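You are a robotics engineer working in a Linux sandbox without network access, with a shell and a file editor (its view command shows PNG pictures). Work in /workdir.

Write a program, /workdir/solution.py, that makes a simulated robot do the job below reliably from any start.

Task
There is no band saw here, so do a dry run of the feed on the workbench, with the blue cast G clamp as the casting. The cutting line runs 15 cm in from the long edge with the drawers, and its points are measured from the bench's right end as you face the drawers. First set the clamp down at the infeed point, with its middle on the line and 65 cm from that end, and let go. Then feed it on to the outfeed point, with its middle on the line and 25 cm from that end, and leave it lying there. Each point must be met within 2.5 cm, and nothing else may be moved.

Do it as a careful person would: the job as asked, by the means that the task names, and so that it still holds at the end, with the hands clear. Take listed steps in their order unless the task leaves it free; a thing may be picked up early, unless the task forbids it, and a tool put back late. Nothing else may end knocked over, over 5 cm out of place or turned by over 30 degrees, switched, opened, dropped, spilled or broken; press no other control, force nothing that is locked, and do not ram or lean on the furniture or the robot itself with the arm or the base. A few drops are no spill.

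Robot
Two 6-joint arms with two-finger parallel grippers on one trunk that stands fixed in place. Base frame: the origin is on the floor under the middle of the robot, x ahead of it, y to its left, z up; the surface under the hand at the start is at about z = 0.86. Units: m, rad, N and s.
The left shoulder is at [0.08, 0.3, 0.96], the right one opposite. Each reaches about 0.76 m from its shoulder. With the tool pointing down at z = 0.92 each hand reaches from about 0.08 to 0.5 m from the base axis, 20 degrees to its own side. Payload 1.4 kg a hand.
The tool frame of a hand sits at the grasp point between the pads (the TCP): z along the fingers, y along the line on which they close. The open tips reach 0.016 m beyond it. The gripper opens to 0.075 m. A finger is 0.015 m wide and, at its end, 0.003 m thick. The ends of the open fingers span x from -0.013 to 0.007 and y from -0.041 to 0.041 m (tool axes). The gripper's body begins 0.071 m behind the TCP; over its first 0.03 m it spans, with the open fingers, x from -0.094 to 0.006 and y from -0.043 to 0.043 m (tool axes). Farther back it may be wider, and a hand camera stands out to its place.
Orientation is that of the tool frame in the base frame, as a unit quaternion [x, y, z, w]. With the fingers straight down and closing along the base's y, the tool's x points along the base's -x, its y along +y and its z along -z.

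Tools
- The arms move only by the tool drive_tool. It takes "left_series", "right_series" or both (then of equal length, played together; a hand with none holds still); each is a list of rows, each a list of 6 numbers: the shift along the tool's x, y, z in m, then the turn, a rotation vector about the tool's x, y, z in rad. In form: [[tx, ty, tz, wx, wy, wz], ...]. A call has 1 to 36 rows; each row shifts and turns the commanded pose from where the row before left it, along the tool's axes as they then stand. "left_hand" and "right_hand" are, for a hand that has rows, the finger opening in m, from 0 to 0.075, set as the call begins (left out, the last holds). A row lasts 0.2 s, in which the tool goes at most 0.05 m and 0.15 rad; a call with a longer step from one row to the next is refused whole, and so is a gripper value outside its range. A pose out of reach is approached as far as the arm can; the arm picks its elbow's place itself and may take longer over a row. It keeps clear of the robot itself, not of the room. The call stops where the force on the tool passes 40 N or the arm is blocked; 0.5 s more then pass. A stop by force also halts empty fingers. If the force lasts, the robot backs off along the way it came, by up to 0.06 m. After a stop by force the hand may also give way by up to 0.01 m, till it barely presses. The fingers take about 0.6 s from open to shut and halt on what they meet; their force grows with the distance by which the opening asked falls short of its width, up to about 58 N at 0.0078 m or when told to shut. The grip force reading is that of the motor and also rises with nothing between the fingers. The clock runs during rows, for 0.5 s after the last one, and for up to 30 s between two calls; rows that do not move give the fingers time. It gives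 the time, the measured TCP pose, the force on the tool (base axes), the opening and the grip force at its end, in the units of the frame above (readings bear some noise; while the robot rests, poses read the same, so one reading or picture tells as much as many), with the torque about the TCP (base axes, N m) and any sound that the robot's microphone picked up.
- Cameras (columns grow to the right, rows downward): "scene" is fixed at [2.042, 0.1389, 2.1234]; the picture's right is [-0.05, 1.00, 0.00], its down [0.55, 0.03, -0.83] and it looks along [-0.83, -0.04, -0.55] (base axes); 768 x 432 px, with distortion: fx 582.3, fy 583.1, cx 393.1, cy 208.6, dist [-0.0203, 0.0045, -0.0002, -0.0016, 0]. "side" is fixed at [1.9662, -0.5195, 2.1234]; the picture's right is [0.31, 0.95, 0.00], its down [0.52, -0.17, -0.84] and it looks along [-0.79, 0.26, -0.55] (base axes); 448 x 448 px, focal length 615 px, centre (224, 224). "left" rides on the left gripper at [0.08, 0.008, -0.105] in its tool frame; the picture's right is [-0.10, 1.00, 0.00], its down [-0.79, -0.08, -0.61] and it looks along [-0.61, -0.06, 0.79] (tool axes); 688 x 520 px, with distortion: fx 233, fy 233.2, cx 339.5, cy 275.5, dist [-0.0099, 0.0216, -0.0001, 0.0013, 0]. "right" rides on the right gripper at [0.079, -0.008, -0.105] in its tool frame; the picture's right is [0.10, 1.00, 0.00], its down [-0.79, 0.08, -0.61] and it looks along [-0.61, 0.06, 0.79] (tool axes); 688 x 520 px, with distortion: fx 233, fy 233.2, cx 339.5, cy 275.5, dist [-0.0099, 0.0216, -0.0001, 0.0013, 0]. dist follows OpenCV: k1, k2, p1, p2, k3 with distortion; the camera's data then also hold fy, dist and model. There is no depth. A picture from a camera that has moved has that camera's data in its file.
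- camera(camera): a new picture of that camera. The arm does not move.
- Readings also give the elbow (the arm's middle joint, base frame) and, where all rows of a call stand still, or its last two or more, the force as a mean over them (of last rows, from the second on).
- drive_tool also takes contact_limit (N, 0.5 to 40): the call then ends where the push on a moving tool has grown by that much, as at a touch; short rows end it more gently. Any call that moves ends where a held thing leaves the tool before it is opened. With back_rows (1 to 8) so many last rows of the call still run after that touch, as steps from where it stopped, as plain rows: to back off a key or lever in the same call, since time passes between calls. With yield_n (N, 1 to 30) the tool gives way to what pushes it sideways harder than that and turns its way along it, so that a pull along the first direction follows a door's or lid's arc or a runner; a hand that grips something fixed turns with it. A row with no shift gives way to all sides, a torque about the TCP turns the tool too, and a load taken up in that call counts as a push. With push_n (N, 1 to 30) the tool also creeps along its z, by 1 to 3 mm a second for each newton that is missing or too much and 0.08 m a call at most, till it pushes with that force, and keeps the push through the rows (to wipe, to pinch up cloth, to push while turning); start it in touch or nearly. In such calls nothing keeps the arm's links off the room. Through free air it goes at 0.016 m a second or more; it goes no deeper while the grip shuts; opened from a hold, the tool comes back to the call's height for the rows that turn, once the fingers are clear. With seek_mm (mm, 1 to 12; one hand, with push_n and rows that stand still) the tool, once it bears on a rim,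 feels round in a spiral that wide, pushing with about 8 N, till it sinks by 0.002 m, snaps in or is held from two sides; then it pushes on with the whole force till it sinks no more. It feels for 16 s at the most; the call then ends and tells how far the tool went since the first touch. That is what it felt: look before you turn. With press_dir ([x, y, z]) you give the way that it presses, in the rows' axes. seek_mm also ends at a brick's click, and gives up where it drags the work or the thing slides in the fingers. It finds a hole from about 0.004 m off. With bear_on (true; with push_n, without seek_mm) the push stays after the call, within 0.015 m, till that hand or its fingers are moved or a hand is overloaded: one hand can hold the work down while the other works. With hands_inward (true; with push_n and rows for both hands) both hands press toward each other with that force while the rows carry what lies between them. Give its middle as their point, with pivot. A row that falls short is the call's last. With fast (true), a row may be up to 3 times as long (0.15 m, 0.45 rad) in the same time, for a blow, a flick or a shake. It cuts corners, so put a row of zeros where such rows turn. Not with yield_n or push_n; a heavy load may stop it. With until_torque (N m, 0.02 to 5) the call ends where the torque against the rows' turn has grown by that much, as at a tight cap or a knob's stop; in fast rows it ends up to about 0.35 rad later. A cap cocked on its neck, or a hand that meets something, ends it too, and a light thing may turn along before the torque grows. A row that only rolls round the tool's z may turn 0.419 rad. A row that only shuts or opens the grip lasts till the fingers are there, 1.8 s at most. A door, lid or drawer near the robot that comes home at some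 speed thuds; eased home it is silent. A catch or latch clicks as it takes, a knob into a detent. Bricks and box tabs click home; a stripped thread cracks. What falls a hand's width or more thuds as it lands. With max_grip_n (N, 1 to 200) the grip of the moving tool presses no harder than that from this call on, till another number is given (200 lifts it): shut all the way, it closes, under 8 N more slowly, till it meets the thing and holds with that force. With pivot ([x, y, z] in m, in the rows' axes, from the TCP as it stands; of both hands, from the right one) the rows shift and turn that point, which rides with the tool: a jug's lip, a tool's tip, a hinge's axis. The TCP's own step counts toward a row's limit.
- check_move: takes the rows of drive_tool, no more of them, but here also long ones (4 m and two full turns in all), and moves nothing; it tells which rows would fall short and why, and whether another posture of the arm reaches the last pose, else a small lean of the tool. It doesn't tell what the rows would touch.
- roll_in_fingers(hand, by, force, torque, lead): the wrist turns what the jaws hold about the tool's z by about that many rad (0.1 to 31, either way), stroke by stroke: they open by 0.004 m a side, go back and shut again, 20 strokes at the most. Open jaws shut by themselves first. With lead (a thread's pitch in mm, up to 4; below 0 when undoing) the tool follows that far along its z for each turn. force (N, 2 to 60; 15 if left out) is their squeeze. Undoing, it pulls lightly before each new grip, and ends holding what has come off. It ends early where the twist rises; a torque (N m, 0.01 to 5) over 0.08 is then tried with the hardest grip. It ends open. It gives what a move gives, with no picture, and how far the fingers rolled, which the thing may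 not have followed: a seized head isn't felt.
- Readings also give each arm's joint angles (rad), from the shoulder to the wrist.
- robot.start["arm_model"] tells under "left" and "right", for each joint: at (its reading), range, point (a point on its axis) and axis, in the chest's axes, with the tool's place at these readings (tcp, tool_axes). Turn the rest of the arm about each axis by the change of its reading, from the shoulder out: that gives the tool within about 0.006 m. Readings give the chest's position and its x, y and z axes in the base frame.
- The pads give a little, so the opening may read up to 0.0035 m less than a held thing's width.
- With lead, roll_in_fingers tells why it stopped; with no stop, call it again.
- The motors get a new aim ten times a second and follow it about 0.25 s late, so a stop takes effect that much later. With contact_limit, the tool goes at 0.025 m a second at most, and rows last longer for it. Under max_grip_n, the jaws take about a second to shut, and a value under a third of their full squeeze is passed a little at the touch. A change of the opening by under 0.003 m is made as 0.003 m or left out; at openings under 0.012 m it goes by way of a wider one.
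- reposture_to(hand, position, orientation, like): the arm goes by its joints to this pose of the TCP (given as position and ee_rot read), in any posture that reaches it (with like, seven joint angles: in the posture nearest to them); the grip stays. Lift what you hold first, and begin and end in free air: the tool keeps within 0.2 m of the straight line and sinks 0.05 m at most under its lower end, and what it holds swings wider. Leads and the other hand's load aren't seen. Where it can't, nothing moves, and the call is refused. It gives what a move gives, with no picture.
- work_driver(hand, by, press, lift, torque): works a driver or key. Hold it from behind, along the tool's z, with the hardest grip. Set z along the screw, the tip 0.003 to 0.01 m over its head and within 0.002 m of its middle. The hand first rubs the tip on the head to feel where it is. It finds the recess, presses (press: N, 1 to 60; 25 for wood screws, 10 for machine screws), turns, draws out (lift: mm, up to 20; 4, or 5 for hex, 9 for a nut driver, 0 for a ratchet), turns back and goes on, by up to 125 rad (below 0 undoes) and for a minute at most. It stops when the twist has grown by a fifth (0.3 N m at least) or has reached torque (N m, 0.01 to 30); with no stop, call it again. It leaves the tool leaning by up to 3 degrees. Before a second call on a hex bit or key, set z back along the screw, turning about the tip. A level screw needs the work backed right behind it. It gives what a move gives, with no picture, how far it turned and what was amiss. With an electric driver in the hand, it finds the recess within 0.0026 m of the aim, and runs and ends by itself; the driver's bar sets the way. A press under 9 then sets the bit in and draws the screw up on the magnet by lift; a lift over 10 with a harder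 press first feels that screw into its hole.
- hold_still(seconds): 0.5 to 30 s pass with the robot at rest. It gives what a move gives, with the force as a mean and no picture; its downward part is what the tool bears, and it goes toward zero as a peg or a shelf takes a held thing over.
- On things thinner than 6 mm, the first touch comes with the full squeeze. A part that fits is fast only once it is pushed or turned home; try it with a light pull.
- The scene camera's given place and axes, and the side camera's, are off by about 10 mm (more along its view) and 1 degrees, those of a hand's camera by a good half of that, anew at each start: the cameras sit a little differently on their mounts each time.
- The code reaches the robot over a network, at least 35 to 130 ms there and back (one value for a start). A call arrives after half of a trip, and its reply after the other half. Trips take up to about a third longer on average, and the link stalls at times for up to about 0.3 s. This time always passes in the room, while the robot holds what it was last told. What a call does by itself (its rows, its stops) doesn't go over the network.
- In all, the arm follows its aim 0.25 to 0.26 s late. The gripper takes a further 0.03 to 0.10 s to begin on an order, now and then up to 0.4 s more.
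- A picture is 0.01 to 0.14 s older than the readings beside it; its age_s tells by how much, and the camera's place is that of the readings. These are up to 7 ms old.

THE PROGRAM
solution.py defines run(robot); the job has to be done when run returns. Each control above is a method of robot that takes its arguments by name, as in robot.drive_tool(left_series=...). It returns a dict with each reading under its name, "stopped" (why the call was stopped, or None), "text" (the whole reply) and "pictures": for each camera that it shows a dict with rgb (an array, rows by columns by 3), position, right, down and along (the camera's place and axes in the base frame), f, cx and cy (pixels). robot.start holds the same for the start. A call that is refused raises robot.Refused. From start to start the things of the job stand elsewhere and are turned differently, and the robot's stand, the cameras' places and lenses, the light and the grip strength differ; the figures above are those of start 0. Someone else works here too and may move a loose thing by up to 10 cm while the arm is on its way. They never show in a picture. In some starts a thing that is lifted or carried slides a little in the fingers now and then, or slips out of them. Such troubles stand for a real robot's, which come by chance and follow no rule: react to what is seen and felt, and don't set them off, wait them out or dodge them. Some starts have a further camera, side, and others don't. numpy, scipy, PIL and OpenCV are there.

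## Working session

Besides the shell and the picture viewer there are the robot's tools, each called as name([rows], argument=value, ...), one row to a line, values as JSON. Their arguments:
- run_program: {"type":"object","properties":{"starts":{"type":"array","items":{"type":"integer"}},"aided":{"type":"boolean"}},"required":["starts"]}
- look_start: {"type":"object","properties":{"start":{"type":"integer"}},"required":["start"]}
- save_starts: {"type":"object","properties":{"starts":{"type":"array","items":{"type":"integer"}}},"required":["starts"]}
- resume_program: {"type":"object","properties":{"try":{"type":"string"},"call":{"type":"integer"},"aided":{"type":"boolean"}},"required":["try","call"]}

Start 0 reads:
time: 0.0
left_position: [0.3982, 0.2999, 0.8855]
left_ee_rot: [0.004, 1.0, 0.004, 0.003]
left_contact_force: [-0.8, -0.6, -0.7]
left_moment: [0.0, 0.01, -0.02]
left_grip_width: 0.0751
left_finger_force: 0.0
left_joint angles: [0.003, 0.466, 0.0, 1.627, 1.045, 1.578, -0.003]
left_elbow: [0.1991, 0.2988, 1.196]
right_position: [0.3968, -0.3001, 0.8847]
right_ee_rot: [-0.004, 1.0, -0.004, 0.0]
right_contact_force: [-0.8, -0.1, -0.4]
right_moment: [0.0, 0.02, -0.01]
right_grip_width: 0.0751
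right_finger_force: 0.1
right_joint angles: [0.003, 0.468, 0.0, 1.628, 1.047, 1.578, -0.005]
right_elbow: [0.1988, -0.299, 1.196]
chest position: [-0.0001, 0.0, 0.96]
chest axes: [[1.0, 0.0, 0.0], [0.0, 1.0, 0.0], [0.0, 0.0, 1.0]]
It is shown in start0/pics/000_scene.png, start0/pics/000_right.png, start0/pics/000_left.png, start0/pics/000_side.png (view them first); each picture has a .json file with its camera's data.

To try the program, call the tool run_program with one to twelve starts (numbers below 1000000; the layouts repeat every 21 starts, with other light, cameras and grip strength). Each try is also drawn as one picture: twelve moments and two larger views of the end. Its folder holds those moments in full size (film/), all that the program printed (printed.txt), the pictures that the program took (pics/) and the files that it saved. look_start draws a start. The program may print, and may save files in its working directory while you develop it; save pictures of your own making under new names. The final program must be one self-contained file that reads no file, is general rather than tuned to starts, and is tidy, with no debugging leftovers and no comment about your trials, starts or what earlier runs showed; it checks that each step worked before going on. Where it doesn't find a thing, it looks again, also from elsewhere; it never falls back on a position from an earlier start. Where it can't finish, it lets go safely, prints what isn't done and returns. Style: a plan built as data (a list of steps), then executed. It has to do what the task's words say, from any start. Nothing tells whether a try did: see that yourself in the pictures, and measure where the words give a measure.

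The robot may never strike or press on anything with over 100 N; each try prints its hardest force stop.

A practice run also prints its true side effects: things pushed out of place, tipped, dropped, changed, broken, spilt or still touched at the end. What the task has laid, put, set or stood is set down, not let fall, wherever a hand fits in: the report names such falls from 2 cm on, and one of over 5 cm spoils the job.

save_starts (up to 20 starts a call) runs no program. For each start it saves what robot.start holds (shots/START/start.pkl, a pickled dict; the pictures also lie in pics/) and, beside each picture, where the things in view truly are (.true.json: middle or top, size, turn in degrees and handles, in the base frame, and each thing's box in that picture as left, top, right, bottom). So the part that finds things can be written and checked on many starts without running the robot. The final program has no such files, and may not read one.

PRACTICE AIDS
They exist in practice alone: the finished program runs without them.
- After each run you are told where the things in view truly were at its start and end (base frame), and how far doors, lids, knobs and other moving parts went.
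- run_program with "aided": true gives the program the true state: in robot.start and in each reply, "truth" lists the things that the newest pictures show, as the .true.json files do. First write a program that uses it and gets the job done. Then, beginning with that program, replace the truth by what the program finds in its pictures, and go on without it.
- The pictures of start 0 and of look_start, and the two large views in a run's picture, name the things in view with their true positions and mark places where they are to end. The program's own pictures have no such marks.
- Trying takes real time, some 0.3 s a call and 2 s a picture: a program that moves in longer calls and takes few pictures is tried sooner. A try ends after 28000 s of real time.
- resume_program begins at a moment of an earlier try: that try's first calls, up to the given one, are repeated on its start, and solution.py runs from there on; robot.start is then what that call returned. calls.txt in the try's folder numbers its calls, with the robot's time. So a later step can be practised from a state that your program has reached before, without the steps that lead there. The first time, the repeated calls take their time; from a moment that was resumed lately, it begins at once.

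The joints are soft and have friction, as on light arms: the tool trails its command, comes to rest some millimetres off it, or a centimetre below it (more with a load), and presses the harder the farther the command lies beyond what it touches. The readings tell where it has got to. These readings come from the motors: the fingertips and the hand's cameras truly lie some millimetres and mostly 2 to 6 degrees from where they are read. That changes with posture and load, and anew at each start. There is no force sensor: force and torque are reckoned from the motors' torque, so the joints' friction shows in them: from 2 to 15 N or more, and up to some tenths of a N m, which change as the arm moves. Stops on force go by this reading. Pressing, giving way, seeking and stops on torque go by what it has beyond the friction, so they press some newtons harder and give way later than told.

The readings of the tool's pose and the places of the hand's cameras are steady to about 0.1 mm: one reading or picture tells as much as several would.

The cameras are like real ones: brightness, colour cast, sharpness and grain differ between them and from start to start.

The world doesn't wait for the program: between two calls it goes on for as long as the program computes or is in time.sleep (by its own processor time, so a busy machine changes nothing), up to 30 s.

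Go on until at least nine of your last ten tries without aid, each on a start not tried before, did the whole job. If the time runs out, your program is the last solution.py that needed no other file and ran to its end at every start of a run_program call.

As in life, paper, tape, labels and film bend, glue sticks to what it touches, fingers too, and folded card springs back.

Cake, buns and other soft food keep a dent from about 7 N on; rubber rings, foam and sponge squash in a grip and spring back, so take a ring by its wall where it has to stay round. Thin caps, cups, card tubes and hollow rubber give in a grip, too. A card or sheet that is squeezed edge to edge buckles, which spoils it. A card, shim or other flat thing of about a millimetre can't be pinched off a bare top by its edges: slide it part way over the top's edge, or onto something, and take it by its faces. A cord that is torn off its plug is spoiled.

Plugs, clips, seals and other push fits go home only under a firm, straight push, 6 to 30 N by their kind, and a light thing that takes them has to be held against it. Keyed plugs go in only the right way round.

```bash
cd /workdir; ls -laR . | head -50; cat start0/pics/*.json; nproc; python3 -V; pip list 2>/dev/null | head -50
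```

```text
.:
total 16
drwxr-xr-x  4 agent agent 4096 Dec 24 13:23 .
drwxr-xr-x 22 root  root  4096 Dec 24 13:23 ..
drwxr-xr-x  2 agent agent 4096 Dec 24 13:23 pics
drwxr-xr-x  3 agent agent 4096 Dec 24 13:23 start0

./pics:
total 8
drwxr-xr-x 2 agent agent 4096 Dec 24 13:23 .
drwxr-xr-x 4 agent agent 4096 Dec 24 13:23 ..

./start0:
total 12
drwxr-xr-x 3 agent agent 4096 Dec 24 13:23 .
drwxr-xr-x 4 agent agent 4096 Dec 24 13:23 ..
drwxr-xr-x 2 agent agent 4096 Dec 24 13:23 pics

./start0/pics:
total 1936
drwxr-xr-x 2 agent agent   4096 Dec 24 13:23 .
drwxr-xr-x 3 agent agent   4096 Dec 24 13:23 ..
-rw-r--r-- 1 agent agent    276 Jan  1  1970 000_left.json
-rw-r--r-- 1 agent agent 538665 Jan  1  1970 000_left.png
-rw-r--r-- 1 agent agent    277 Jan  1  1970 000_right.json
-rw-r--r-- 1 agent agent 531076 Jan  1  1970 000_right.png
-rw-r--r-- 1 agent agent    276 Jan  1  1970 000_scene.json
-rw-r--r-- 1 agent agent 535848 Jan  1  1970 000_scene.png
-rw-r--r-- 1 agent agent    195 Jan  1  1970 000_side.json
-rw-r--r-- 1 agent agent 345976 Jan  1  1970 000_side.png
{"position": [0.3183, 0.3084, 0.9894], "right": [0.1054, 0.9945, 0.0047], "down": [0.7835, -0.086, 0.6153], "along": [0.6123, -0.0611, -0.7882], "f": 233.0, "cx": 339.5, "cy": 275.5, "fy": 233.2, "dist": [-0.0099, 0.0216, -0.0001, 0.0013, 0], "model": "radial", "age_s": 0.03}{"position": [0.3162, -0.3078, 0.9894], "right": [-0.1053, 0.9944, -0.0084], "down": [0.787, 0.0885, 0.6104], "along": [0.6078, 0.0578, -0.792], "f": 233.0, "cx": 339.5, "cy": 275.5, "fy": 233.2, "dist": [-0.0099, 0.0216, -0.0001, 0.0013, 0], "model": "radial", "age_s": 0.037}{"position": [2.042, 0.1389, 2.1234], "right": [-0.0458, 0.999, 0.0], "down": [0.5502, 0.0252, -0.8346], "along": [-0.8337, -0.0382, -0.5508], "f": 582.3, "cx": 393.1, "cy":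 208.6, "fy": 583.1, "dist": [-0.0203, 0.0045, -0.0002, -0.0016, 0], "model": "radial", "age_s": 0.041}{"position": [1.9662, -0.5195, 2.1234], "right": [0.314, 0.9494, 0.0], "down": [0.521, -0.1723, -0.836], "along": [-0.7937, 0.2625, -0.5488], "f": 615.4, "cx": 224.0, "cy": 224.0, "age_s": 0.047}2
Python 3.13.15
```

View /workdir/start0/pics/000_scene.png

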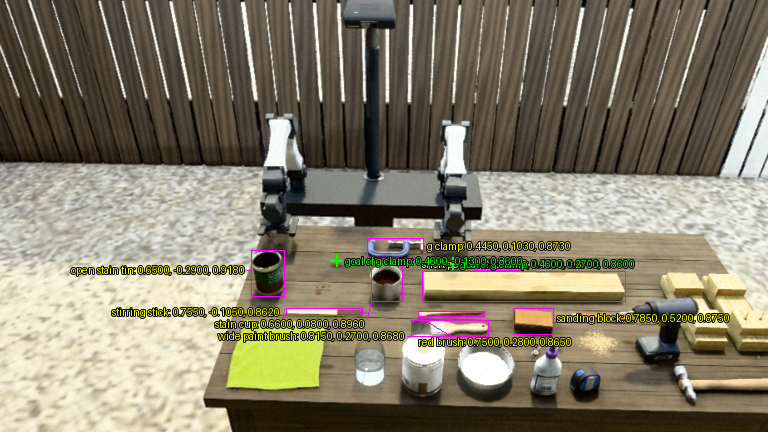

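View /workdir/start0/pics/000_right.png

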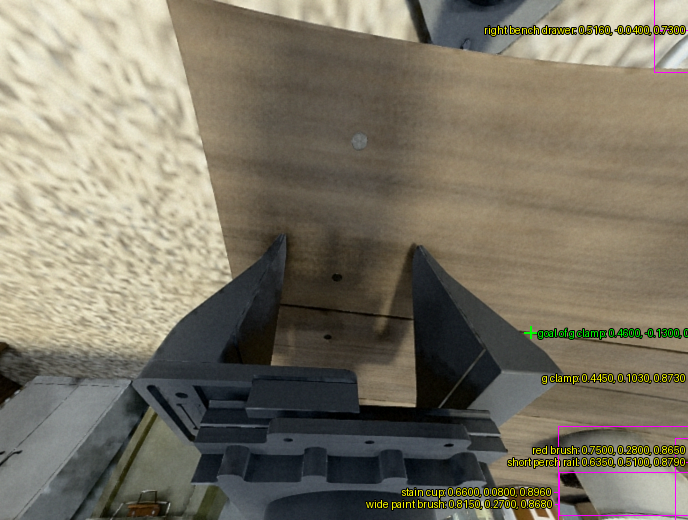

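View /workdir/start0/pics/000_left.png

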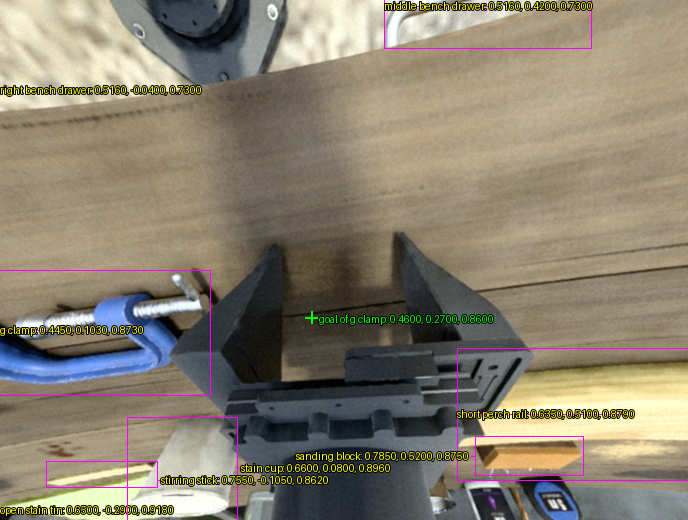

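View /workdir/start0/pics/000_side.png

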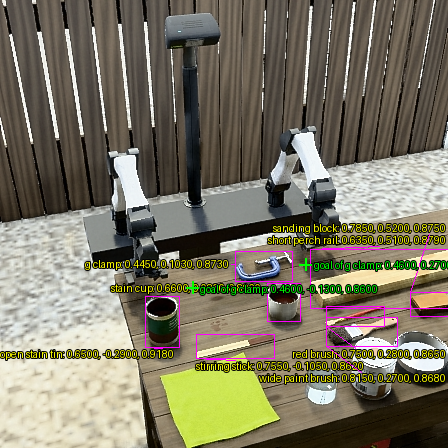

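save_starts(starts=[0,1,2,3,4,5,6,7,8,9,10,11,12,13,14,15,16,17,18,19])

```text
shots/0: start.pkl, pics/000_scene.true.json, pics/000_right.true.json, pics/000_left.true.json, pics/000_side.true.json
shots/1: start.pkl, pics/000_scene.true.json, pics/000_right.true.json, pics/000_left.true.json, pics/000_side.true.json
shots/2: start.pkl, pics/000_scene.true.json, pics/000_right.true.json, pics/000_left.true.json, pics/000_side.true.json
shots/3: start.pkl, pics/000_scene.true.json, pics/000_right.true.json, pics/000_left.true.json, pics/000_side.true.json
shots/4: start.pkl, pics/000_scene.true.json, pics/000_right.true.json, pics/000_left.true.json, pics/000_side.true.json
shots/5: start.pkl, pics/000_scene.true.json, pics/000_right.true.json, pics/000_left.true.json, pics/000_side.true.json
shots/6: start.pkl, pics/000_scene.true.json, pics/000_right.true.json, pics/000_left.true.json, pics/000_side.true.json
shots/7: start.pkl, pics/000_scene.true.json, pics/000_right.true.json, pics/000_left.true.json, pics/000_side.true.json
shots/8: start.pkl, pics/000_scene.true.json, pics/000_right.true.json, pics/000_left.true.json, pics/000_side.true.json
shots/9: start.pkl, pics/000_scene.true.json, pics/000_right.true.json, pics/000_left.true.json, pics/000_side.true.json
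shots/10: start.pkl, pics/000_scene.true.json, pics/000_right.true.json, pics/000_left.true.json, pics/000_side.true.json
shots/11: start.pkl, pics/000_scene.true.json, pics/000_right.true.json, pics/000_left.true.json, pics/000_side.true.json
shots/12: start.pkl, pics/000_scene.true.json, pics/000_right.true.json, pics/000_left.true.json, pics/000_side.true.json
shots/13: start.pkl, pics/000_scene.true.json, pics/000_right.true.json, pics/000_left.true.json, pics/000_side.true.json
shots/14: start.pkl, pics/000_scene.true.json, pics/000_right.true.json, pics/000_left.true.json, pics/000_side.true.json
shots/15: start.pkl, pics/000_scene.true.json, pics/000_right.true.json, pics/000_left.true.json, pics/000_side.true.json
shots/16: start.pkl, pics/000_scene.true.json, pics/000_right.true.json, pics/000_left.true.json, pics/000_side.true.json
shots/17: start.pkl, pics/000_scene.true.json, pics/000_right.true.json, pics/000_left.true.json, pics/000_side.true.json
shots/18: start.pkl, pics/000_scene.true.json, pics/000_right.true.json, pics/000_left.true.json, pics/000_side.true.json
shots/19: start.pkl, pics/000_scene.true.json, pics/000_right.true.json, pics/000_left.true.json, pics/000_side.true.json
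```

```bash
cd /workdir; ls shots/*/pics | head -60; cat shots/0/pics/000_scene.true.json; echo; cat shots/0/pics/000_left.true.json; python3 -c "
import pickle,numpy as np
d=pickle.load(open('shots/0/start.pkl','rb'))
for k,v in d.items():
    if k=='pictures':
        for c,p in v.items(): print(c,{a:(b if a!='rgb' else b.shape) for a,b in p.items()})
    else: print(k,v)
import cv2,scipy; print(cv2.__version__,scipy.__version__,np.__version__)
"
```

```text
shots/0/pics:
000_left.json
000_left.png
000_left.true.json
000_right.json
000_right.png
000_right.true.json
000_scene.json
000_scene.png
000_scene.true.json
000_side.json
000_side.png
000_side.true.json

shots/1/pics:
000_left.json
000_left.png
000_left.true.json
000_right.json
000_right.png
000_right.true.json
000_scene.json
000_scene.png
000_scene.true.json
000_side.json
000_side.png
000_side.true.json

shots/10/pics:
000_left.json
000_left.png
000_left.true.json
000_right.json
000_right.png
000_right.true.json
000_scene.json
000_scene.png
000_scene.true.json
000_side.json
000_side.png
000_side.true.json

shots/11/pics:
000_left.json
000_left.png
000_left.true.json
000_right.json
000_right.png
000_right.true.json
000_scene.json
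000_scene.png
000_scene.true.json
000_side.json
000_side.png
000_side.true.json

shots/12/pics:
000_left.json
000_left.png
000_left.true.json
{"time_s": 0.0, "things": [{"name": "g clamp", "centre": [0.445, 0.103, 0.873], "size": [0.194, 0.099, 0.027], "yaw": -90.0, "tilt": 0, "foot_top_z": [0.86, 0.887], "handles": [[0.483, 0.078, 0.87]], "box": [367, 238, 423, 258]}, {"name": "workbench", "top": [0.695, 0.42, 0.86], "size": [1.56, 0.73], "yaw": -90.0}, {"name": "middle bench drawer", "centre": [0.516, 0.42, 0.73], "handles": [[0.282, 0.42, 0.751]], "moves": "slides", "axis": [-1.0, 0.0, 0.0], "now": 0.0, "shut_open": [0.0, 0.33]}, {"name": "open stain tin", "centre": [0.65, -0.29, 0.918], "size": [0.09, 0.088, 0.116], "yaw": -90.0, "tilt": 0, "foot_top_z": [0.86, 0.976], "box": [251, 250, 284, 296]}, {"name": "short perch rail", "centre": [0.635, 0.51, 0.879], "size": [0.62, 0.089, 0.038], "yaw": -89.0, "tilt": 0, "foot_top_z": [0.86, 0.898], "box": [422, 271, 625, 301]}, {"name": "right bench drawer", "centre": [0.516, -0.04, 0.73], "handles": [[0.282, -0.04, 0.751]], "moves": "slides", "axis": [-1.0, 0.0, 0.0], "now": 0.0, "shut_open": [0.0, 0.33]}, {"name": "stain cup", "centre": [0.66, 0.08, 0.896], "size": [0.098, 0.096, 0.072], "yaw": -90.0, "tilt": 0, "foot_top_z": [0.86, 0.932], "box": [371, 265, 402, 301]}, {"name": "red brush", "centre": [0.75, 0.28, 0.865], "size": [0.199, 0.014, 0.01], "yaw": -86.0, "tilt": 0, "foot_top_z": [0.86, 0.87], "box": [418, 311, 484, 316]}, {"name": "stirring stick", "centre": [0.755, -0.105, 0.862], "size": [0.022, 0.004, 0.23], "yaw": 0.0, "tilt": 90, "foot_top_z": [0.86, 0.864], "box": [286, 308, 362, 315]}, {"name": "wide paint brush", "centre": [0.815, 0.27, 0.868], "size": [0.22, 0.051, 0.017], "yaw": -87.0, "tilt": 0, "foot_top_z":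 [0.86, 0.877], "handles": [[0.812, 0.334, 0.868]], "box": [411, 320, 488, 336]}, {"name": "sanding block", "centre": [0.785, 0.52, 0.875], "size": [0.11, 0.062, 0.03], "yaw": -96.0, "tilt": 0, "foot_top_z": [0.86, 0.89], "box": [513, 308, 553, 334]}]}
{"time_s": 0.0, "things": [{"name": "g clamp", "centre": [0.445, 0.103, 0.873], "size": [0.194, 0.099, 0.027], "yaw": -90.0, "tilt": 0, "foot_top_z": [0.86, 0.887], "handles": [[0.483, 0.078, 0.87]], "box": [-95, 270, 210, 395]}, {"name": "workbench", "top": [0.695, 0.42, 0.86], "size": [1.56, 0.73], "yaw": -90.0}, {"name": "middle bench drawer", "centre": [0.516, 0.42, 0.73], "handles": [[0.282, 0.42, 0.751]], "moves": "slides", "axis": [-1.0, 0.0, 0.0], "now": 0.0, "shut_open": [0.0, 0.33], "box": [384, -41, 591, 48]}, {"name": "open stain tin", "centre": [0.65, -0.29, 0.918], "size": [0.09, 0.088, 0.116], "yaw": -90.0, "tilt": 0, "foot_top_z": [0.86, 0.976], "box": [-136, 458, -28, 569]}, {"name": "short perch rail", "centre": [0.635, 0.51, 0.879], "size": [0.62, 0.089, 0.038], "yaw": -89.0, "tilt": 0, "foot_top_z": [0.86, 0.898], "box": [457, 348, 795, 480]}, {"name": "right bench drawer", "centre": [0.516, -0.04, 0.73], "handles": [[0.282, -0.04, 0.751]], "moves": "slides", "axis": [-1.0, 0.0, 0.0], "now": 0.0, "shut_open": [0.0, 0.33], "box": [-112, 67, -23, 116]}, {"name": "stain cup", "centre": [0.66, 0.08, 0.896], "size": [0.098, 0.096, 0.072], "yaw": -90.0, "tilt": 0, "foot_top_z": [0.86, 0.932], "box": [127, 417, 237, 521]}, {"name": "red brush", "centre": [0.75, 0.28, 0.865], "size": [0.199, 0.014, 0.01], "yaw": -86.0, "tilt": 0, "foot_top_z": [0.86, 0.87]}, {"name": "stirring stick", "centre": [0.755, -0.105, 0.862], "size": [0.022, 0.004, 0.23], "yaw": 0.0, "tilt": 90, "foot_top_z": [0.86, 0.864], "box": [46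, 461, 157, 487]}, {"name": "wide paint brush", "centre": [0.815, 0.27, 0.868], "size": [0.22, 0.051, 0.017], "yaw": -87.0, "tilt": 0, "foot_top_z": [0.86, 0.877], "handles": [[0.812, 0.334, 0.868]]}, {"name": "sanding block", "centre": [0.785, 0.52, 0.875], "size": [0.11, 0.062, 0.03], "yaw": -96.0, "tilt": 0, "foot_top_z": [0.86, 0.89], "box": [475, 436, 583, 475]}]}stopped None
text time: 0.0
left_position: [0.3982, 0.2999, 0.8855]
left_ee_rot: [0.004, 1.0, 0.004, 0.003]
left_contact_force: [-0.8, -0.6, -0.7]
left_moment: [0.0, 0.01, -0.02]
left_grip_width: 0.0751
left_finger_force: 0.0
left_joint angles: [0.003, 0.466, 0.0, 1.627, 1.045, 1.578, -0.003]
left_elbow: [0.1991, 0.2988, 1.196]
right_position: [0.3968, -0.3001, 0.8847]
right_ee_rot: [-0.004, 1.0, -0.004, 0.0]
right_contact_force: [-0.8, -0.1, -0.4]
right_moment: [0.0, 0.02, -0.01]
right_grip_width: 0.0751
right_finger_force: 0.1
right_joint angles: [0.003, 0.468, 0.0, 1.628, 1.047, 1.578, -0.005]
right_elbow: [0.1988, -0.299, 1.196]
chest position: [-0.0001, 0.0, 0.96]
chest axes: [[1.0, 0.0, 0.0], [0.0, 1.0, 0.0], [0.0, 0.0, 1.0]]
time 0.0
left_position [0.3982, 0.2999, 0.8855]
left_ee_rot [0.004, 1.0, 0.004, 0.003]
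left_contact_force [-0.8, -0.6, -0.7]
left_moment [0.0, 0.01, -0.02]
left_grip_width 0.0751
left_finger_force 0.0
left_joint angles [0.003, 0.466, 0.0, 1.627, 1.045, 1.578, -0.003]
left_elbow [0.1991, 0.2988, 1.196]
right_position [0.3968, -0.3001, 0.8847]
right_ee_rot [-0.004, 1.0, -0.004, 0.0]
right_contact_force [-0.8, -0.1, -0.4]
right_moment [0.0, 0.02, -0.01]
right_grip_width 0.0751
right_finger_force 0.1
right_joint angles [0.003, 0.468, 0.0, 1.628, 1.047, 1.578, -0.005]
right_elbow [0.1988, -0.299, 1.196]
chest position [-0.0001, 0.0, 0.96]
chest axes [[1.0, 0.0, 0.0], [0.0, 1.0, 0.0], [0.0, 0.0, 1.0]]
scene {'position': array([2.042 , 0.1389, 2.1234]), 'right': array([-0.0458,  0.999 ,  0.    ]), 'down': array([ 0.5502,  0.0252, -0.8346]), 'along': array([-0.8337, -0.0382, -0.5508]), 'f': 582.3, 'cx': 393.1, 'cy': 208.6, 'fy': 583.1, 'dist': array([-0.0203,  0.0045, -0.0002, -0.0016,  0.    ]), 'model': 'radial', 'age_s': 0.041, 'rgb': (432, 768, 3)}
right {'position': array([ 0.3162, -0.3078,  0.9894]), 'right': array([-0.1053,  0.9944, -0.0084]), 'down': array([0.787 , 0.0885, 0.6104]), 'along': array([ 0.6078,  0.0578, -0.792 ]), 'f': 233.0, 'cx': 339.5, 'cy': 275.5, 'fy': 233.2, 'dist': array([-0.0099,  0.0216, -0.0001,  0.0013,  0.    ]), 'model': 'radial', 'age_s': 0.037, 'rgb': (520, 688, 3)}
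left {'position': array([0.3183, 0.3084, 0.9894]), 'right': array([0.1054, 0.9945, 0.0047]), 'down': array([ 0.7835, -0.086 ,  0.6153]), 'along': array([ 0.6123, -0.0611, -0.7882]), 'f': 233.0, 'cx': 339.5, 'cy': 275.5, 'fy': 233.2, 'dist': array([-0.0099,  0.0216, -0.0001,  0.0013,  0.    ]), 'model': 'radial', 'age_s': 0.03, 'rgb': (520, 688, 3)}
side {'position': array([ 1.9662, -0.5195,  2.1234]), 'right': array([0.314 , 0.9494, 0.    ]), 'down': array([ 0.521 , -0.1723, -0.836 ]), 'along': array([-0.7937,  0.2625, -0.5488]), 'f': 615.4, 'cx': 224.0, 'cy': 224.0, 'age_s': 0.047, 'rgb': (448, 448, 3)}
arm_model {'left': {'at': [0.00384, 0.46548, 0.0, 1.62577, 1.04545, 1.5776, -0.00349], 'range': [[-2.58309, 3.01942], [-1.53589, 2.05949], [0.0, 0.0], [0.03491, 3.05433], [-1.53589, 1.53589], [0.03491, 3.10669], [-2.05949, 2.05949]], 'point': [[0.06, 0.3, -0.0409], [0.08, 0.2999, 0.0], [0.08, 0.2999, 0.0], [0.1985, 0.2994, 0.2359], [0.4409, 0.2985, 0.1661], [0.4807, 0.2984, 0.0923], [0.4414, 0.2987, 0.0568]], 'axis': [[0.0, 0.0, -1.0], [0.0039, 1.0, 0.0], [0.0, 0.0, 0.0], [0.0039, 1.0, 0.0], [0.0039, 1.0, 0.0], [1.0, -0.0039, 0.0047], [-0.0047, -0.0067, 1.0]], 'slides': [False, False, False, False, False, False, False], 'tcp': [0.398, 0.3, -0.0744], 'tool_axes': [[-1.0, 0.0073, -0.0047], [0.0073, 1.0, 0.0068], [0.0047, 0.0067, -1.0]]}, 'right': {'at': [0.00367, 0.46688, 0.0, 1.62787, 1.04755, 1.5769, -0.00454], 'range': [[-2.58309, 3.01942], [-1.53589, 2.05949], [0.0, 0.0], [0.03491, 3.05433], [-1.53589, 1.53589], [0.03491, 3.10669], [-2.05949, 2.05949]], 'point': [[0.06, -0.3, -0.0409], [0.08, -0.2999, 0.0], [0.08, -0.2999, 0.0], [0.1988, -0.2995, 0.2357], [0.441, -0.2986, 0.1651], [0.4804, -0.2985, 0.091], [0.4409, -0.2988, 0.0558]], 'axis': [[0.0, 0.0, 1.0], [-0.0036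, 1.0, 0.0], [0.0, 0.0, 0.0], [-0.0036, 1.0, 0.0], [-0.0036, 1.0, 0.0], [-1.0, -0.0036, 0.0008], [-0.0008, -0.0061, -1.0]], 'slides': [False, False, False, False, False, False, False], 'tcp': [0.3968, -0.3, -0.0752], 'tool_axes': [[-1.0, -0.0083, 0.0009], [-0.0083, 0.9999, -0.0061], [-0.0008, -0.0061, -1.0]]}}
4.12.0 1.16.1 2.3.5
```

save_starts(starts=[20,21,22,23,24,25,26,27,28,29,30,31,32,33,34,35,36,37,38,39])

```text
shots/20: start.pkl, pics/000_scene.true.json, pics/000_right.true.json, pics/000_left.true.json, pics/000_side.true.json
shots/21: start.pkl, pics/000_scene.true.json, pics/000_right.true.json, pics/000_left.true.json, pics/000_side.true.json
shots/22: start.pkl, pics/000_scene.true.json, pics/000_right.true.json, pics/000_left.true.json, pics/000_side.true.json
shots/23: start.pkl, pics/000_scene.true.json, pics/000_right.true.json, pics/000_left.true.json, pics/000_side.true.json
shots/24: start.pkl, pics/000_scene.true.json, pics/000_right.true.json, pics/000_left.true.json, pics/000_side.true.json
shots/25: start.pkl, pics/000_scene.true.json, pics/000_right.true.json, pics/000_left.true.json, pics/000_side.true.json
shots/26: start.pkl, pics/000_scene.true.json, pics/000_right.true.json, pics/000_left.true.json, pics/000_side.true.json
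shots/27: start.pkl, pics/000_scene.true.json, pics/000_right.true.json, pics/000_left.true.json, pics/000_side.true.json
shots/28: start.pkl, pics/000_scene.true.json, pics/000_right.true.json, pics/000_left.true.json, pics/000_side.true.json
shots/29: start.pkl, pics/000_scene.true.json, pics/000_right.true.json, pics/000_left.true.json, pics/000_side.true.json
shots/30: start.pkl, pics/000_scene.true.json, pics/000_right.true.json, pics/000_left.true.json, pics/000_side.true.json
shots/31: start.pkl, pics/000_scene.true.json, pics/000_right.true.json, pics/000_left.true.json, pics/000_side.true.json
shots/32: start.pkl, pics/000_scene.true.json, pics/000_right.true.json, pics/000_left.true.json, pics/000_side.true.json
shots/33: start.pkl, pics/000_scene.true.json, pics/000_right.true.json, pics/000_left.true.json, pics/000_side.true.json
shots/34: start.pkl, pics/000_scene.true.json, pics/000_right.true.json, pics/000_left.true.json, pics/000_side.true.json
shots/35: start.pkl, pics/000_scene.true.json, pics/000_right.true.json, pics/000_left.true.json, pics/000_side.true.json
shots/36: start.pkl, pics/000_scene.true.json, pics/000_right.true.json, pics/000_left.true.json, pics/000_side.true.json
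shots/37: start.pkl, pics/000_scene.true.json, pics/000_right.true.json, pics/000_left.true.json, pics/000_side.true.json
shots/38: start.pkl, pics/000_scene.true.json, pics/000_right.true.json, pics/000_left.true.json, pics/000_side.true.json
shots/39: start.pkl, pics/000_scene.true.json, pics/000_right.true.json, pics/000_left.true.json, pics/000_side.true.json
```

```bash
cd /workdir; cat > tab.py <<'E'
import json,pickle,numpy as np,sys
from PIL import Image
for s in range(40):
    d=pickle.load(open(f'shots/{s}/start.pkl','rb'))
    t=json.load(open(f'shots/{s}/pics/000_scene.true.json'))['things']
    c=[x for x in t if x['name']=='g clamp']; w=[x for x in t if x['name']=='workbench']
    c=c[0] if c else None
    print(s,list(d['pictures']), c and (c['centre'],c['yaw'],c['tilt'],c['handles']), w[0]['top'],w[0]['size'],w[0]['yaw'], d['left_position'],d['right_position'],d['chest position'], np.round(d['pictures']['scene']['position'],2))
ims=[Image.open(f'shots/{s}/pics/000_scene.png') for s in range(21)]
print([i.size for i in ims])
for k in range(0,21,6):
    M=Image.new('RGB',(1536,1296))
    for j,im in enumerate(ims[k:k+6]): M.paste(im,((j%2)*768,(j//2)*432))
    M.save(f'm{k}.png')
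E
python3 tab.py
```

```text
0 ['scene', 'right', 'left', 'side'] ([0.445, 0.103, 0.873], -90.0, 0, [[0.483, 0.078, 0.87]]) [0.695, 0.42, 0.86] [1.56, 0.73] -90.0 [0.3982, 0.2999, 0.8855] [0.3968, -0.3001, 0.8847] [-0.0001, 0.0, 0.96] [2.04 0.14 2.12]
1 ['scene', 'right', 'left', 'side'] ([0.624, 0.059, 0.873], -90.0, 0, [[0.662, 0.034, 0.87]]) [0.795, 0.42, 0.86] [1.56, 0.73] -90.0 [0.3969, 0.3025, 0.8862] [0.3972, -0.3009, 0.8852] [0.0001, 0.0001, 0.9601] [ 0.75 -0.47  1.59]
2 ['scene', 'right', 'left', 'side'] ([0.518, -0.058, 0.873], -90.0, 0, [[0.556, -0.083, 0.87]]) [0.795, 0.37, 0.86] [1.56, 0.73] -90.0 [0.3964, 0.2991, 0.8853] [0.3983, -0.3017, 0.8843] [-0.0001, -0.0002, 0.96] [ 0.79 -0.57  1.39]
3 ['scene', 'right', 'left', 'side'] ([0.532, -0.154, 0.873], -90.0, 0, [[0.57, -0.179, 0.87]]) [0.745, 0.37, 0.86] [1.56, 0.73] -90.0 [0.3981, 0.3011, 0.8857] [0.3981, -0.3023, 0.8854] [-0.0, -0.0001, 0.96] [ 1.08 -0.67  1.64]Traceback (most recent call last):
  File "/workdir/tab.py", line 8, in <module>
    print(s,list(d['pictures']), c and (c['centre'],c['yaw'],c['tilt'],c['handles']), w[0]['top'],w[0]['size'],w[0]['yaw'], d['left_position'],d['right_position'],d['chest position'], np.round(d['pictures']['scene']['position'],2))
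                                                                                      ~^^^
IndexError: list index out of range
```

```bash
cd /workdir; cat > tab.py <<'E'
import json,pickle,numpy as np,sys,glob
from PIL import Image
def truth(s):
    T={}
    for f in glob.glob(f'shots/{s}/pics/*.true.json'):
        for x in json.load(open(f))['things']: T[x['name']]=x
    return T
if __name__=='__main__':
  for s in range(40):
    d=pickle.load(open(f'shots/{s}/start.pkl','rb'))
    T=truth(s)
    c=T.get('g clamp'); w=T.get('workbench')
    print(s,len(d['pictures']), c and (c['centre'],c['yaw'],c['tilt'],c['handles']), w and (w['top'],w['yaw']), np.round(d['left_position'],2),np.round(d['right_position'],2), np.round(d['pictures']['scene']['position'],2),d['pictures']['scene']['f'],d['pictures']['scene']['rgb'].shape[:2],d['pictures']['left']['f'],d['pictures']['left']['rgb'].shape[:2])
  ims=[Image.open(f'shots/{s}/pics/000_scene.png') for s in range(21)]
  for k in range(0,21,6):
    M=Image.new('RGB',(1536,1296))
    for j,im in enumerate(ims[k:k+6]):
        im.thumbnail((768,432)); M.paste(im,((j%2)*768,(j//2)*432))
    M.save(f'm{k}.png')
E
python3 tab.py
```

```text
0 4 ([0.445, 0.103, 0.873], -90.0, 0, [[0.483, 0.078, 0.87]]) ([0.695, 0.42, 0.86], -90.0) [0.4  0.3  0.89] [ 0.4  -0.3   0.88] [2.04 0.14 2.12] 582.3 (432, 768) 233.0 (520, 688)
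1 4 ([0.624, 0.059, 0.873], -90.0, 0, [[0.662, 0.034, 0.87]]) ([0.795, 0.42, 0.86], -90.0) [0.4  0.3  0.89] [ 0.4  -0.3   0.89] [ 0.75 -0.47  1.59] 582.3 (432, 768) 233.0 (520, 688)
2 4 ([0.518, -0.058, 0.873], -90.0, 0, [[0.556, -0.083, 0.87]]) ([0.795, 0.37, 0.86], -90.0) [0.4  0.3  0.89] [ 0.4  -0.3   0.88] [ 0.79 -0.57  1.39] 582.3 (432, 768) 233.0 (520, 688)
3 4 ([0.532, -0.154, 0.873], -90.0, 0, [[0.57, -0.179, 0.87]]) ([0.745, 0.37, 0.86], -90.0) [0.4  0.3  0.89] [ 0.4  -0.3   0.89] [ 1.08 -0.67  1.64] 582.3 (432, 768) 233.0 (520, 688)
4 4 ([0.526, -0.092, 0.873], -90.0, 0, [[0.564, -0.117, 0.87]]) None [0.4  0.3  0.89] [ 0.39 -0.3   0.88] [0.96 0.01 1.57] 582.3 (432, 768) 233.0 (520, 688)
5 4 ([0.522, 0.07, 0.873], -90.0, 0, [[0.56, 0.045, 0.87]]) None [0.4  0.3  0.89] [ 0.39 -0.3   0.89] [0.96 0.16 1.54] 582.3 (432, 768) 233.0 (520, 688)
6 4 ([0.532, -0.06, 0.873], -90.0, 0, [[0.57, -0.085, 0.87]]) None [0.4  0.3  0.89] [ 0.4  -0.3   0.89] [1.   0.07 1.52] 582.3 (432, 768) 233.0 (520, 688)
7 4 ([0.37, -0.015, 0.873], -90.0, 0, [[0.408, -0.04, 0.87]]) None [0.4  0.3  0.89] [ 0.39 -0.3   0.88] [0.75 0.08 1.66] 582.3 (432, 768) 233.0 (520, 688)
8 4 ([0.573, -0.015, 0.873], -90.0, 0, [[0.611, -0.04, 0.87]]) ([0.745, 0.42, 0.86], -90.0) [0.4  0.3  0.89] [ 0.4  -0.3   0.89] [ 0.99 -0.4   1.39] 582.3 (432, 768) 233.0 (520, 688)
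9 4 ([0.454, -0.014, 0.873], -90.0, 0, [[0.492, -0.039, 0.87]]) ([0.745, 0.37, 0.86], -90.0) [0.4  0.3  0.89] [ 0.4  -0.3   0.89] [ 1.04 -0.35  1.85] 582.3 (432, 768) 233.0 (520, 688)
10 4 ([0.489, 0.071, 0.873], -90.0, 0, [[0.527, 0.046, 0.87]]) None [0.4  0.3  0.89] [ 0.39 -0.3   0.88] [ 0.82 -0.04  1.65] 582.3 (432, 768) 233.0 (520, 688)
11 4 ([0.59, -0.07, 0.873], -90.0, 0, [[0.628, -0.095, 0.87]]) ([0.745, 0.37, 0.86], -90.0) [0.4  0.3  0.89] [ 0.4  -0.3   0.89] [ 1.02 -0.16  1.52] 558.5 (432, 768) 233.0 (520, 688)
12 4 ([0.386, -0.059, 0.873], -90.0, 0, [[0.424, -0.084, 0.87]]) ([0.695, 0.42, 0.86], -90.0) [0.4  0.3  0.89] [ 0.4  -0.3   0.89] [ 0.22 -0.97  1.61] 582.3 (432, 768) 233.0 (520, 688)
13 4 ([0.5, 0.009, 0.873], -90.0, 0, [[0.538, -0.016, 0.87]]) None [0.4  0.3  0.89] [ 0.4  -0.3   0.89] [ 0.99 -0.06  1.53] 582.3 (432, 768) 233.0 (520, 688)
14 4 ([0.557, -0.137, 0.873], -90.0, 0, [[0.595, -0.162, 0.87]]) ([0.745, 0.37, 0.86], -90.0) [0.4  0.3  0.89] [ 0.4  -0.3   0.88] [ 1.07 -0.16  1.42] 582.3 (432, 768) 233.0 (520, 688)
15 4 ([0.555, 0.02, 0.873], -90.0, 0, [[0.593, -0.005, 0.87]]) None [0.4  0.3  0.89] [ 0.4  -0.3   0.88] [0.32 0.42 1.66] 582.3 (432, 768) 233.0 (520, 688)
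16 4 ([0.565, -0.101, 0.873], -90.0, 0, [[0.603, -0.126, 0.87]]) None [0.4  0.3  0.89] [ 0.4  -0.3   0.89] [0.96 0.2  1.56] 582.3 (432, 768) 233.0 (520, 688)
17 4 ([0.531, 0.113, 0.873], -90.0, 0, [[0.569, 0.088, 0.87]]) None [0.4  0.3  0.89] [ 0.4  -0.3   0.88] [1.09 0.59 1.72] 582.3 (432, 768) 233.0 (520, 688)
18 4 ([0.494, -0.191, 0.873], -90.0, 0, [[0.532, -0.216, 0.87]]) ([0.695, 0.32, 0.86], -90.0) [0.4  0.3  0.89] [ 0.4  -0.3   0.89] [0.95 0.1  1.57] 582.3 (432, 768) 233.0 (520, 688)
19 4 ([0.515, 0.074, 0.873], -90.0, 0, [[0.553, 0.049, 0.87]]) None [0.4  0.3  0.88] [ 0.4  -0.3   0.88] [0.99 0.02 1.55] 582.3 (432, 768) 233.0 (520, 688)
20 4 ([0.523, -0.002, 0.873], -90.0, 0, [[0.561, -0.027, 0.87]]) ([0.745, 0.37, 0.86], -90.0) [0.39 0.3  0.89] [ 0.4  -0.3   0.89] [ 0.94 -0.26  1.53] 582.3 (432, 768) 233.0 (520, 688)
21 4 ([0.445, 0.103, 0.873], -90.0, 0, [[0.483, 0.078, 0.87]]) ([0.695, 0.42, 0.86], -90.0) [0.4  0.3  0.89] [ 0.4  -0.3   0.88] [1.66 0.23 1.77] 582.3 (432, 768) 233.0 (520, 688)
22 4 ([0.624, 0.059, 0.873], -90.0, 0, [[0.662, 0.034, 0.87]]) ([0.795, 0.42, 0.86], -90.0) [0.4  0.3  0.88] [ 0.4  -0.3   0.88] [1.12 0.25 1.42] 582.3 (432, 768) 233.0 (520, 688)
23 4 ([0.518, -0.058, 0.873], -90.0, 0, [[0.556, -0.083, 0.87]]) None [0.4  0.3  0.89] [ 0.4  -0.3   0.88] [ 0.1  -0.3   1.65] 582.3 (432, 768) 233.0 (520, 688)
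24 4 ([0.532, -0.154, 0.873], -90.0, 0, [[0.57, -0.179, 0.87]]) None [0.4  0.3  0.89] [ 0.4  -0.3   0.89] [0.75 0.42 1.59] 553.6 (432, 768) 233.0 (520, 688)
25 4 ([0.526, -0.092, 0.873], -90.0, 0, [[0.564, -0.117, 0.87]]) ([0.745, 0.37, 0.86], -90.0) [0.4  0.3  0.89] [ 0.39 -0.3   0.88] [ 0.86 -0.39  1.52] 538.4 (432, 768) 233.0 (520, 688)
26 4 ([0.522, 0.07, 0.873], -90.0, 0, [[0.56, 0.045, 0.87]]) ([0.745, 0.37, 0.86], -90.0) [0.4  0.3  0.89] [ 0.39 -0.3   0.88] [ 0.94 -0.28  1.51] 582.3 (432, 768) 233.0 (520, 688)
27 4 ([0.532, -0.06, 0.873], -90.0, 0, [[0.57, -0.085, 0.87]]) ([0.745, 0.32, 0.86], -90.0) [0.4  0.3  0.89] [ 0.4  -0.3   0.89] [ 0.86 -0.22  1.62] 573.4 (432, 768) 233.0 (520, 688)
28 4 ([0.37, -0.015, 0.873], -90.0, 0, [[0.408, -0.04, 0.87]]) ([0.695, 0.37, 0.86], -90.0) [0.4  0.3  0.89] [ 0.39 -0.3   0.89] [1.22 0.35 1.57] 582.3 (432, 768) 233.0 (520, 688)
29 4 ([0.573, -0.015, 0.873], -90.0, 0, [[0.611, -0.04, 0.87]]) None [0.4  0.3  0.89] [ 0.4  -0.3   0.89] [1.03 0.1  1.52] 582.3 (432, 768) 233.0 (520, 688)
30 4 ([0.454, -0.014, 0.873], -90.0, 0, [[0.492, -0.039, 0.87]]) ([0.745, 0.37, 0.86], -90.0) [0.4  0.3  0.89] [ 0.4  -0.3   0.89] [ 0.91 -0.36  1.94] 582.3 (432, 768) 233.0 (520, 688)
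31 4 ([0.489, 0.071, 0.873], -90.0, 0, [[0.527, 0.046, 0.87]]) ([0.695, 0.37, 0.86], -90.0) [0.4  0.3  0.89] [ 0.39 -0.3   0.89] [ 1.   -0.08  1.45] 582.3 (432, 768) 233.0 (520, 688)
32 4 ([0.59, -0.07, 0.873], -90.0, 0, [[0.628, -0.095, 0.87]]) None [0.4  0.3  0.89] [ 0.4  -0.3   0.88] [ 0.14 -0.32  1.66] 582.3 (432, 768) 233.0 (520, 688)
33 4 ([0.386, -0.059, 0.873], -90.0, 0, [[0.424, -0.084, 0.87]]) None [0.4  0.3  0.89] [ 0.4  -0.3   0.89] [0.96 0.2  1.41] 582.3 (432, 768) 233.0 (520, 688)
34 4 ([0.5, 0.009, 0.873], -90.0, 0, [[0.538, -0.016, 0.87]]) None [0.4  0.3  0.89] [ 0.4  -0.3   0.89] [0.89 0.22 1.58] 582.3 (432, 768) 233.0 (520, 688)
35 4 ([0.557, -0.137, 0.873], -90.0, 0, [[0.595, -0.162, 0.87]]) ([0.745, 0.37, 0.86], -90.0) [0.4  0.3  0.89] [ 0.4  -0.3   0.89] [ 0.69 -0.41  1.63] 454.6 (432, 768) 233.0 (520, 688)
36 4 ([0.555, 0.02, 0.873], -90.0, 0, [[0.593, -0.005, 0.87]]) None [0.4  0.3  0.89] [ 0.4  -0.3   0.88] [ 1.06 -0.03  1.52] 582.3 (432, 768) 233.0 (520, 688)
37 4 ([0.565, -0.101, 0.873], -90.0, 0, [[0.603, -0.126, 0.87]]) ([0.745, 0.42, 0.86], -90.0) [0.4  0.3  0.89] [ 0.4  -0.3   0.89] [ 1.08 -0.11  1.46] 582.3 (432, 768) 233.0 (520, 688)
38 4 ([0.531, 0.113, 0.873], -90.0, 0, [[0.569, 0.088, 0.87]]) None [0.4  0.3  0.89] [ 0.4  -0.3   0.89] [0.73 0.46 1.58] 516.6 (432, 768) 233.0 (520, 688)
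39 4 ([0.494, -0.191, 0.873], -90.0, 0, [[0.532, -0.216, 0.87]]) None [0.4  0.3  0.89] [ 0.4  -0.3   0.88] [ 0.95 -0.03  1.58] 582.3 (432, 768) 233.0 (520, 688)
```

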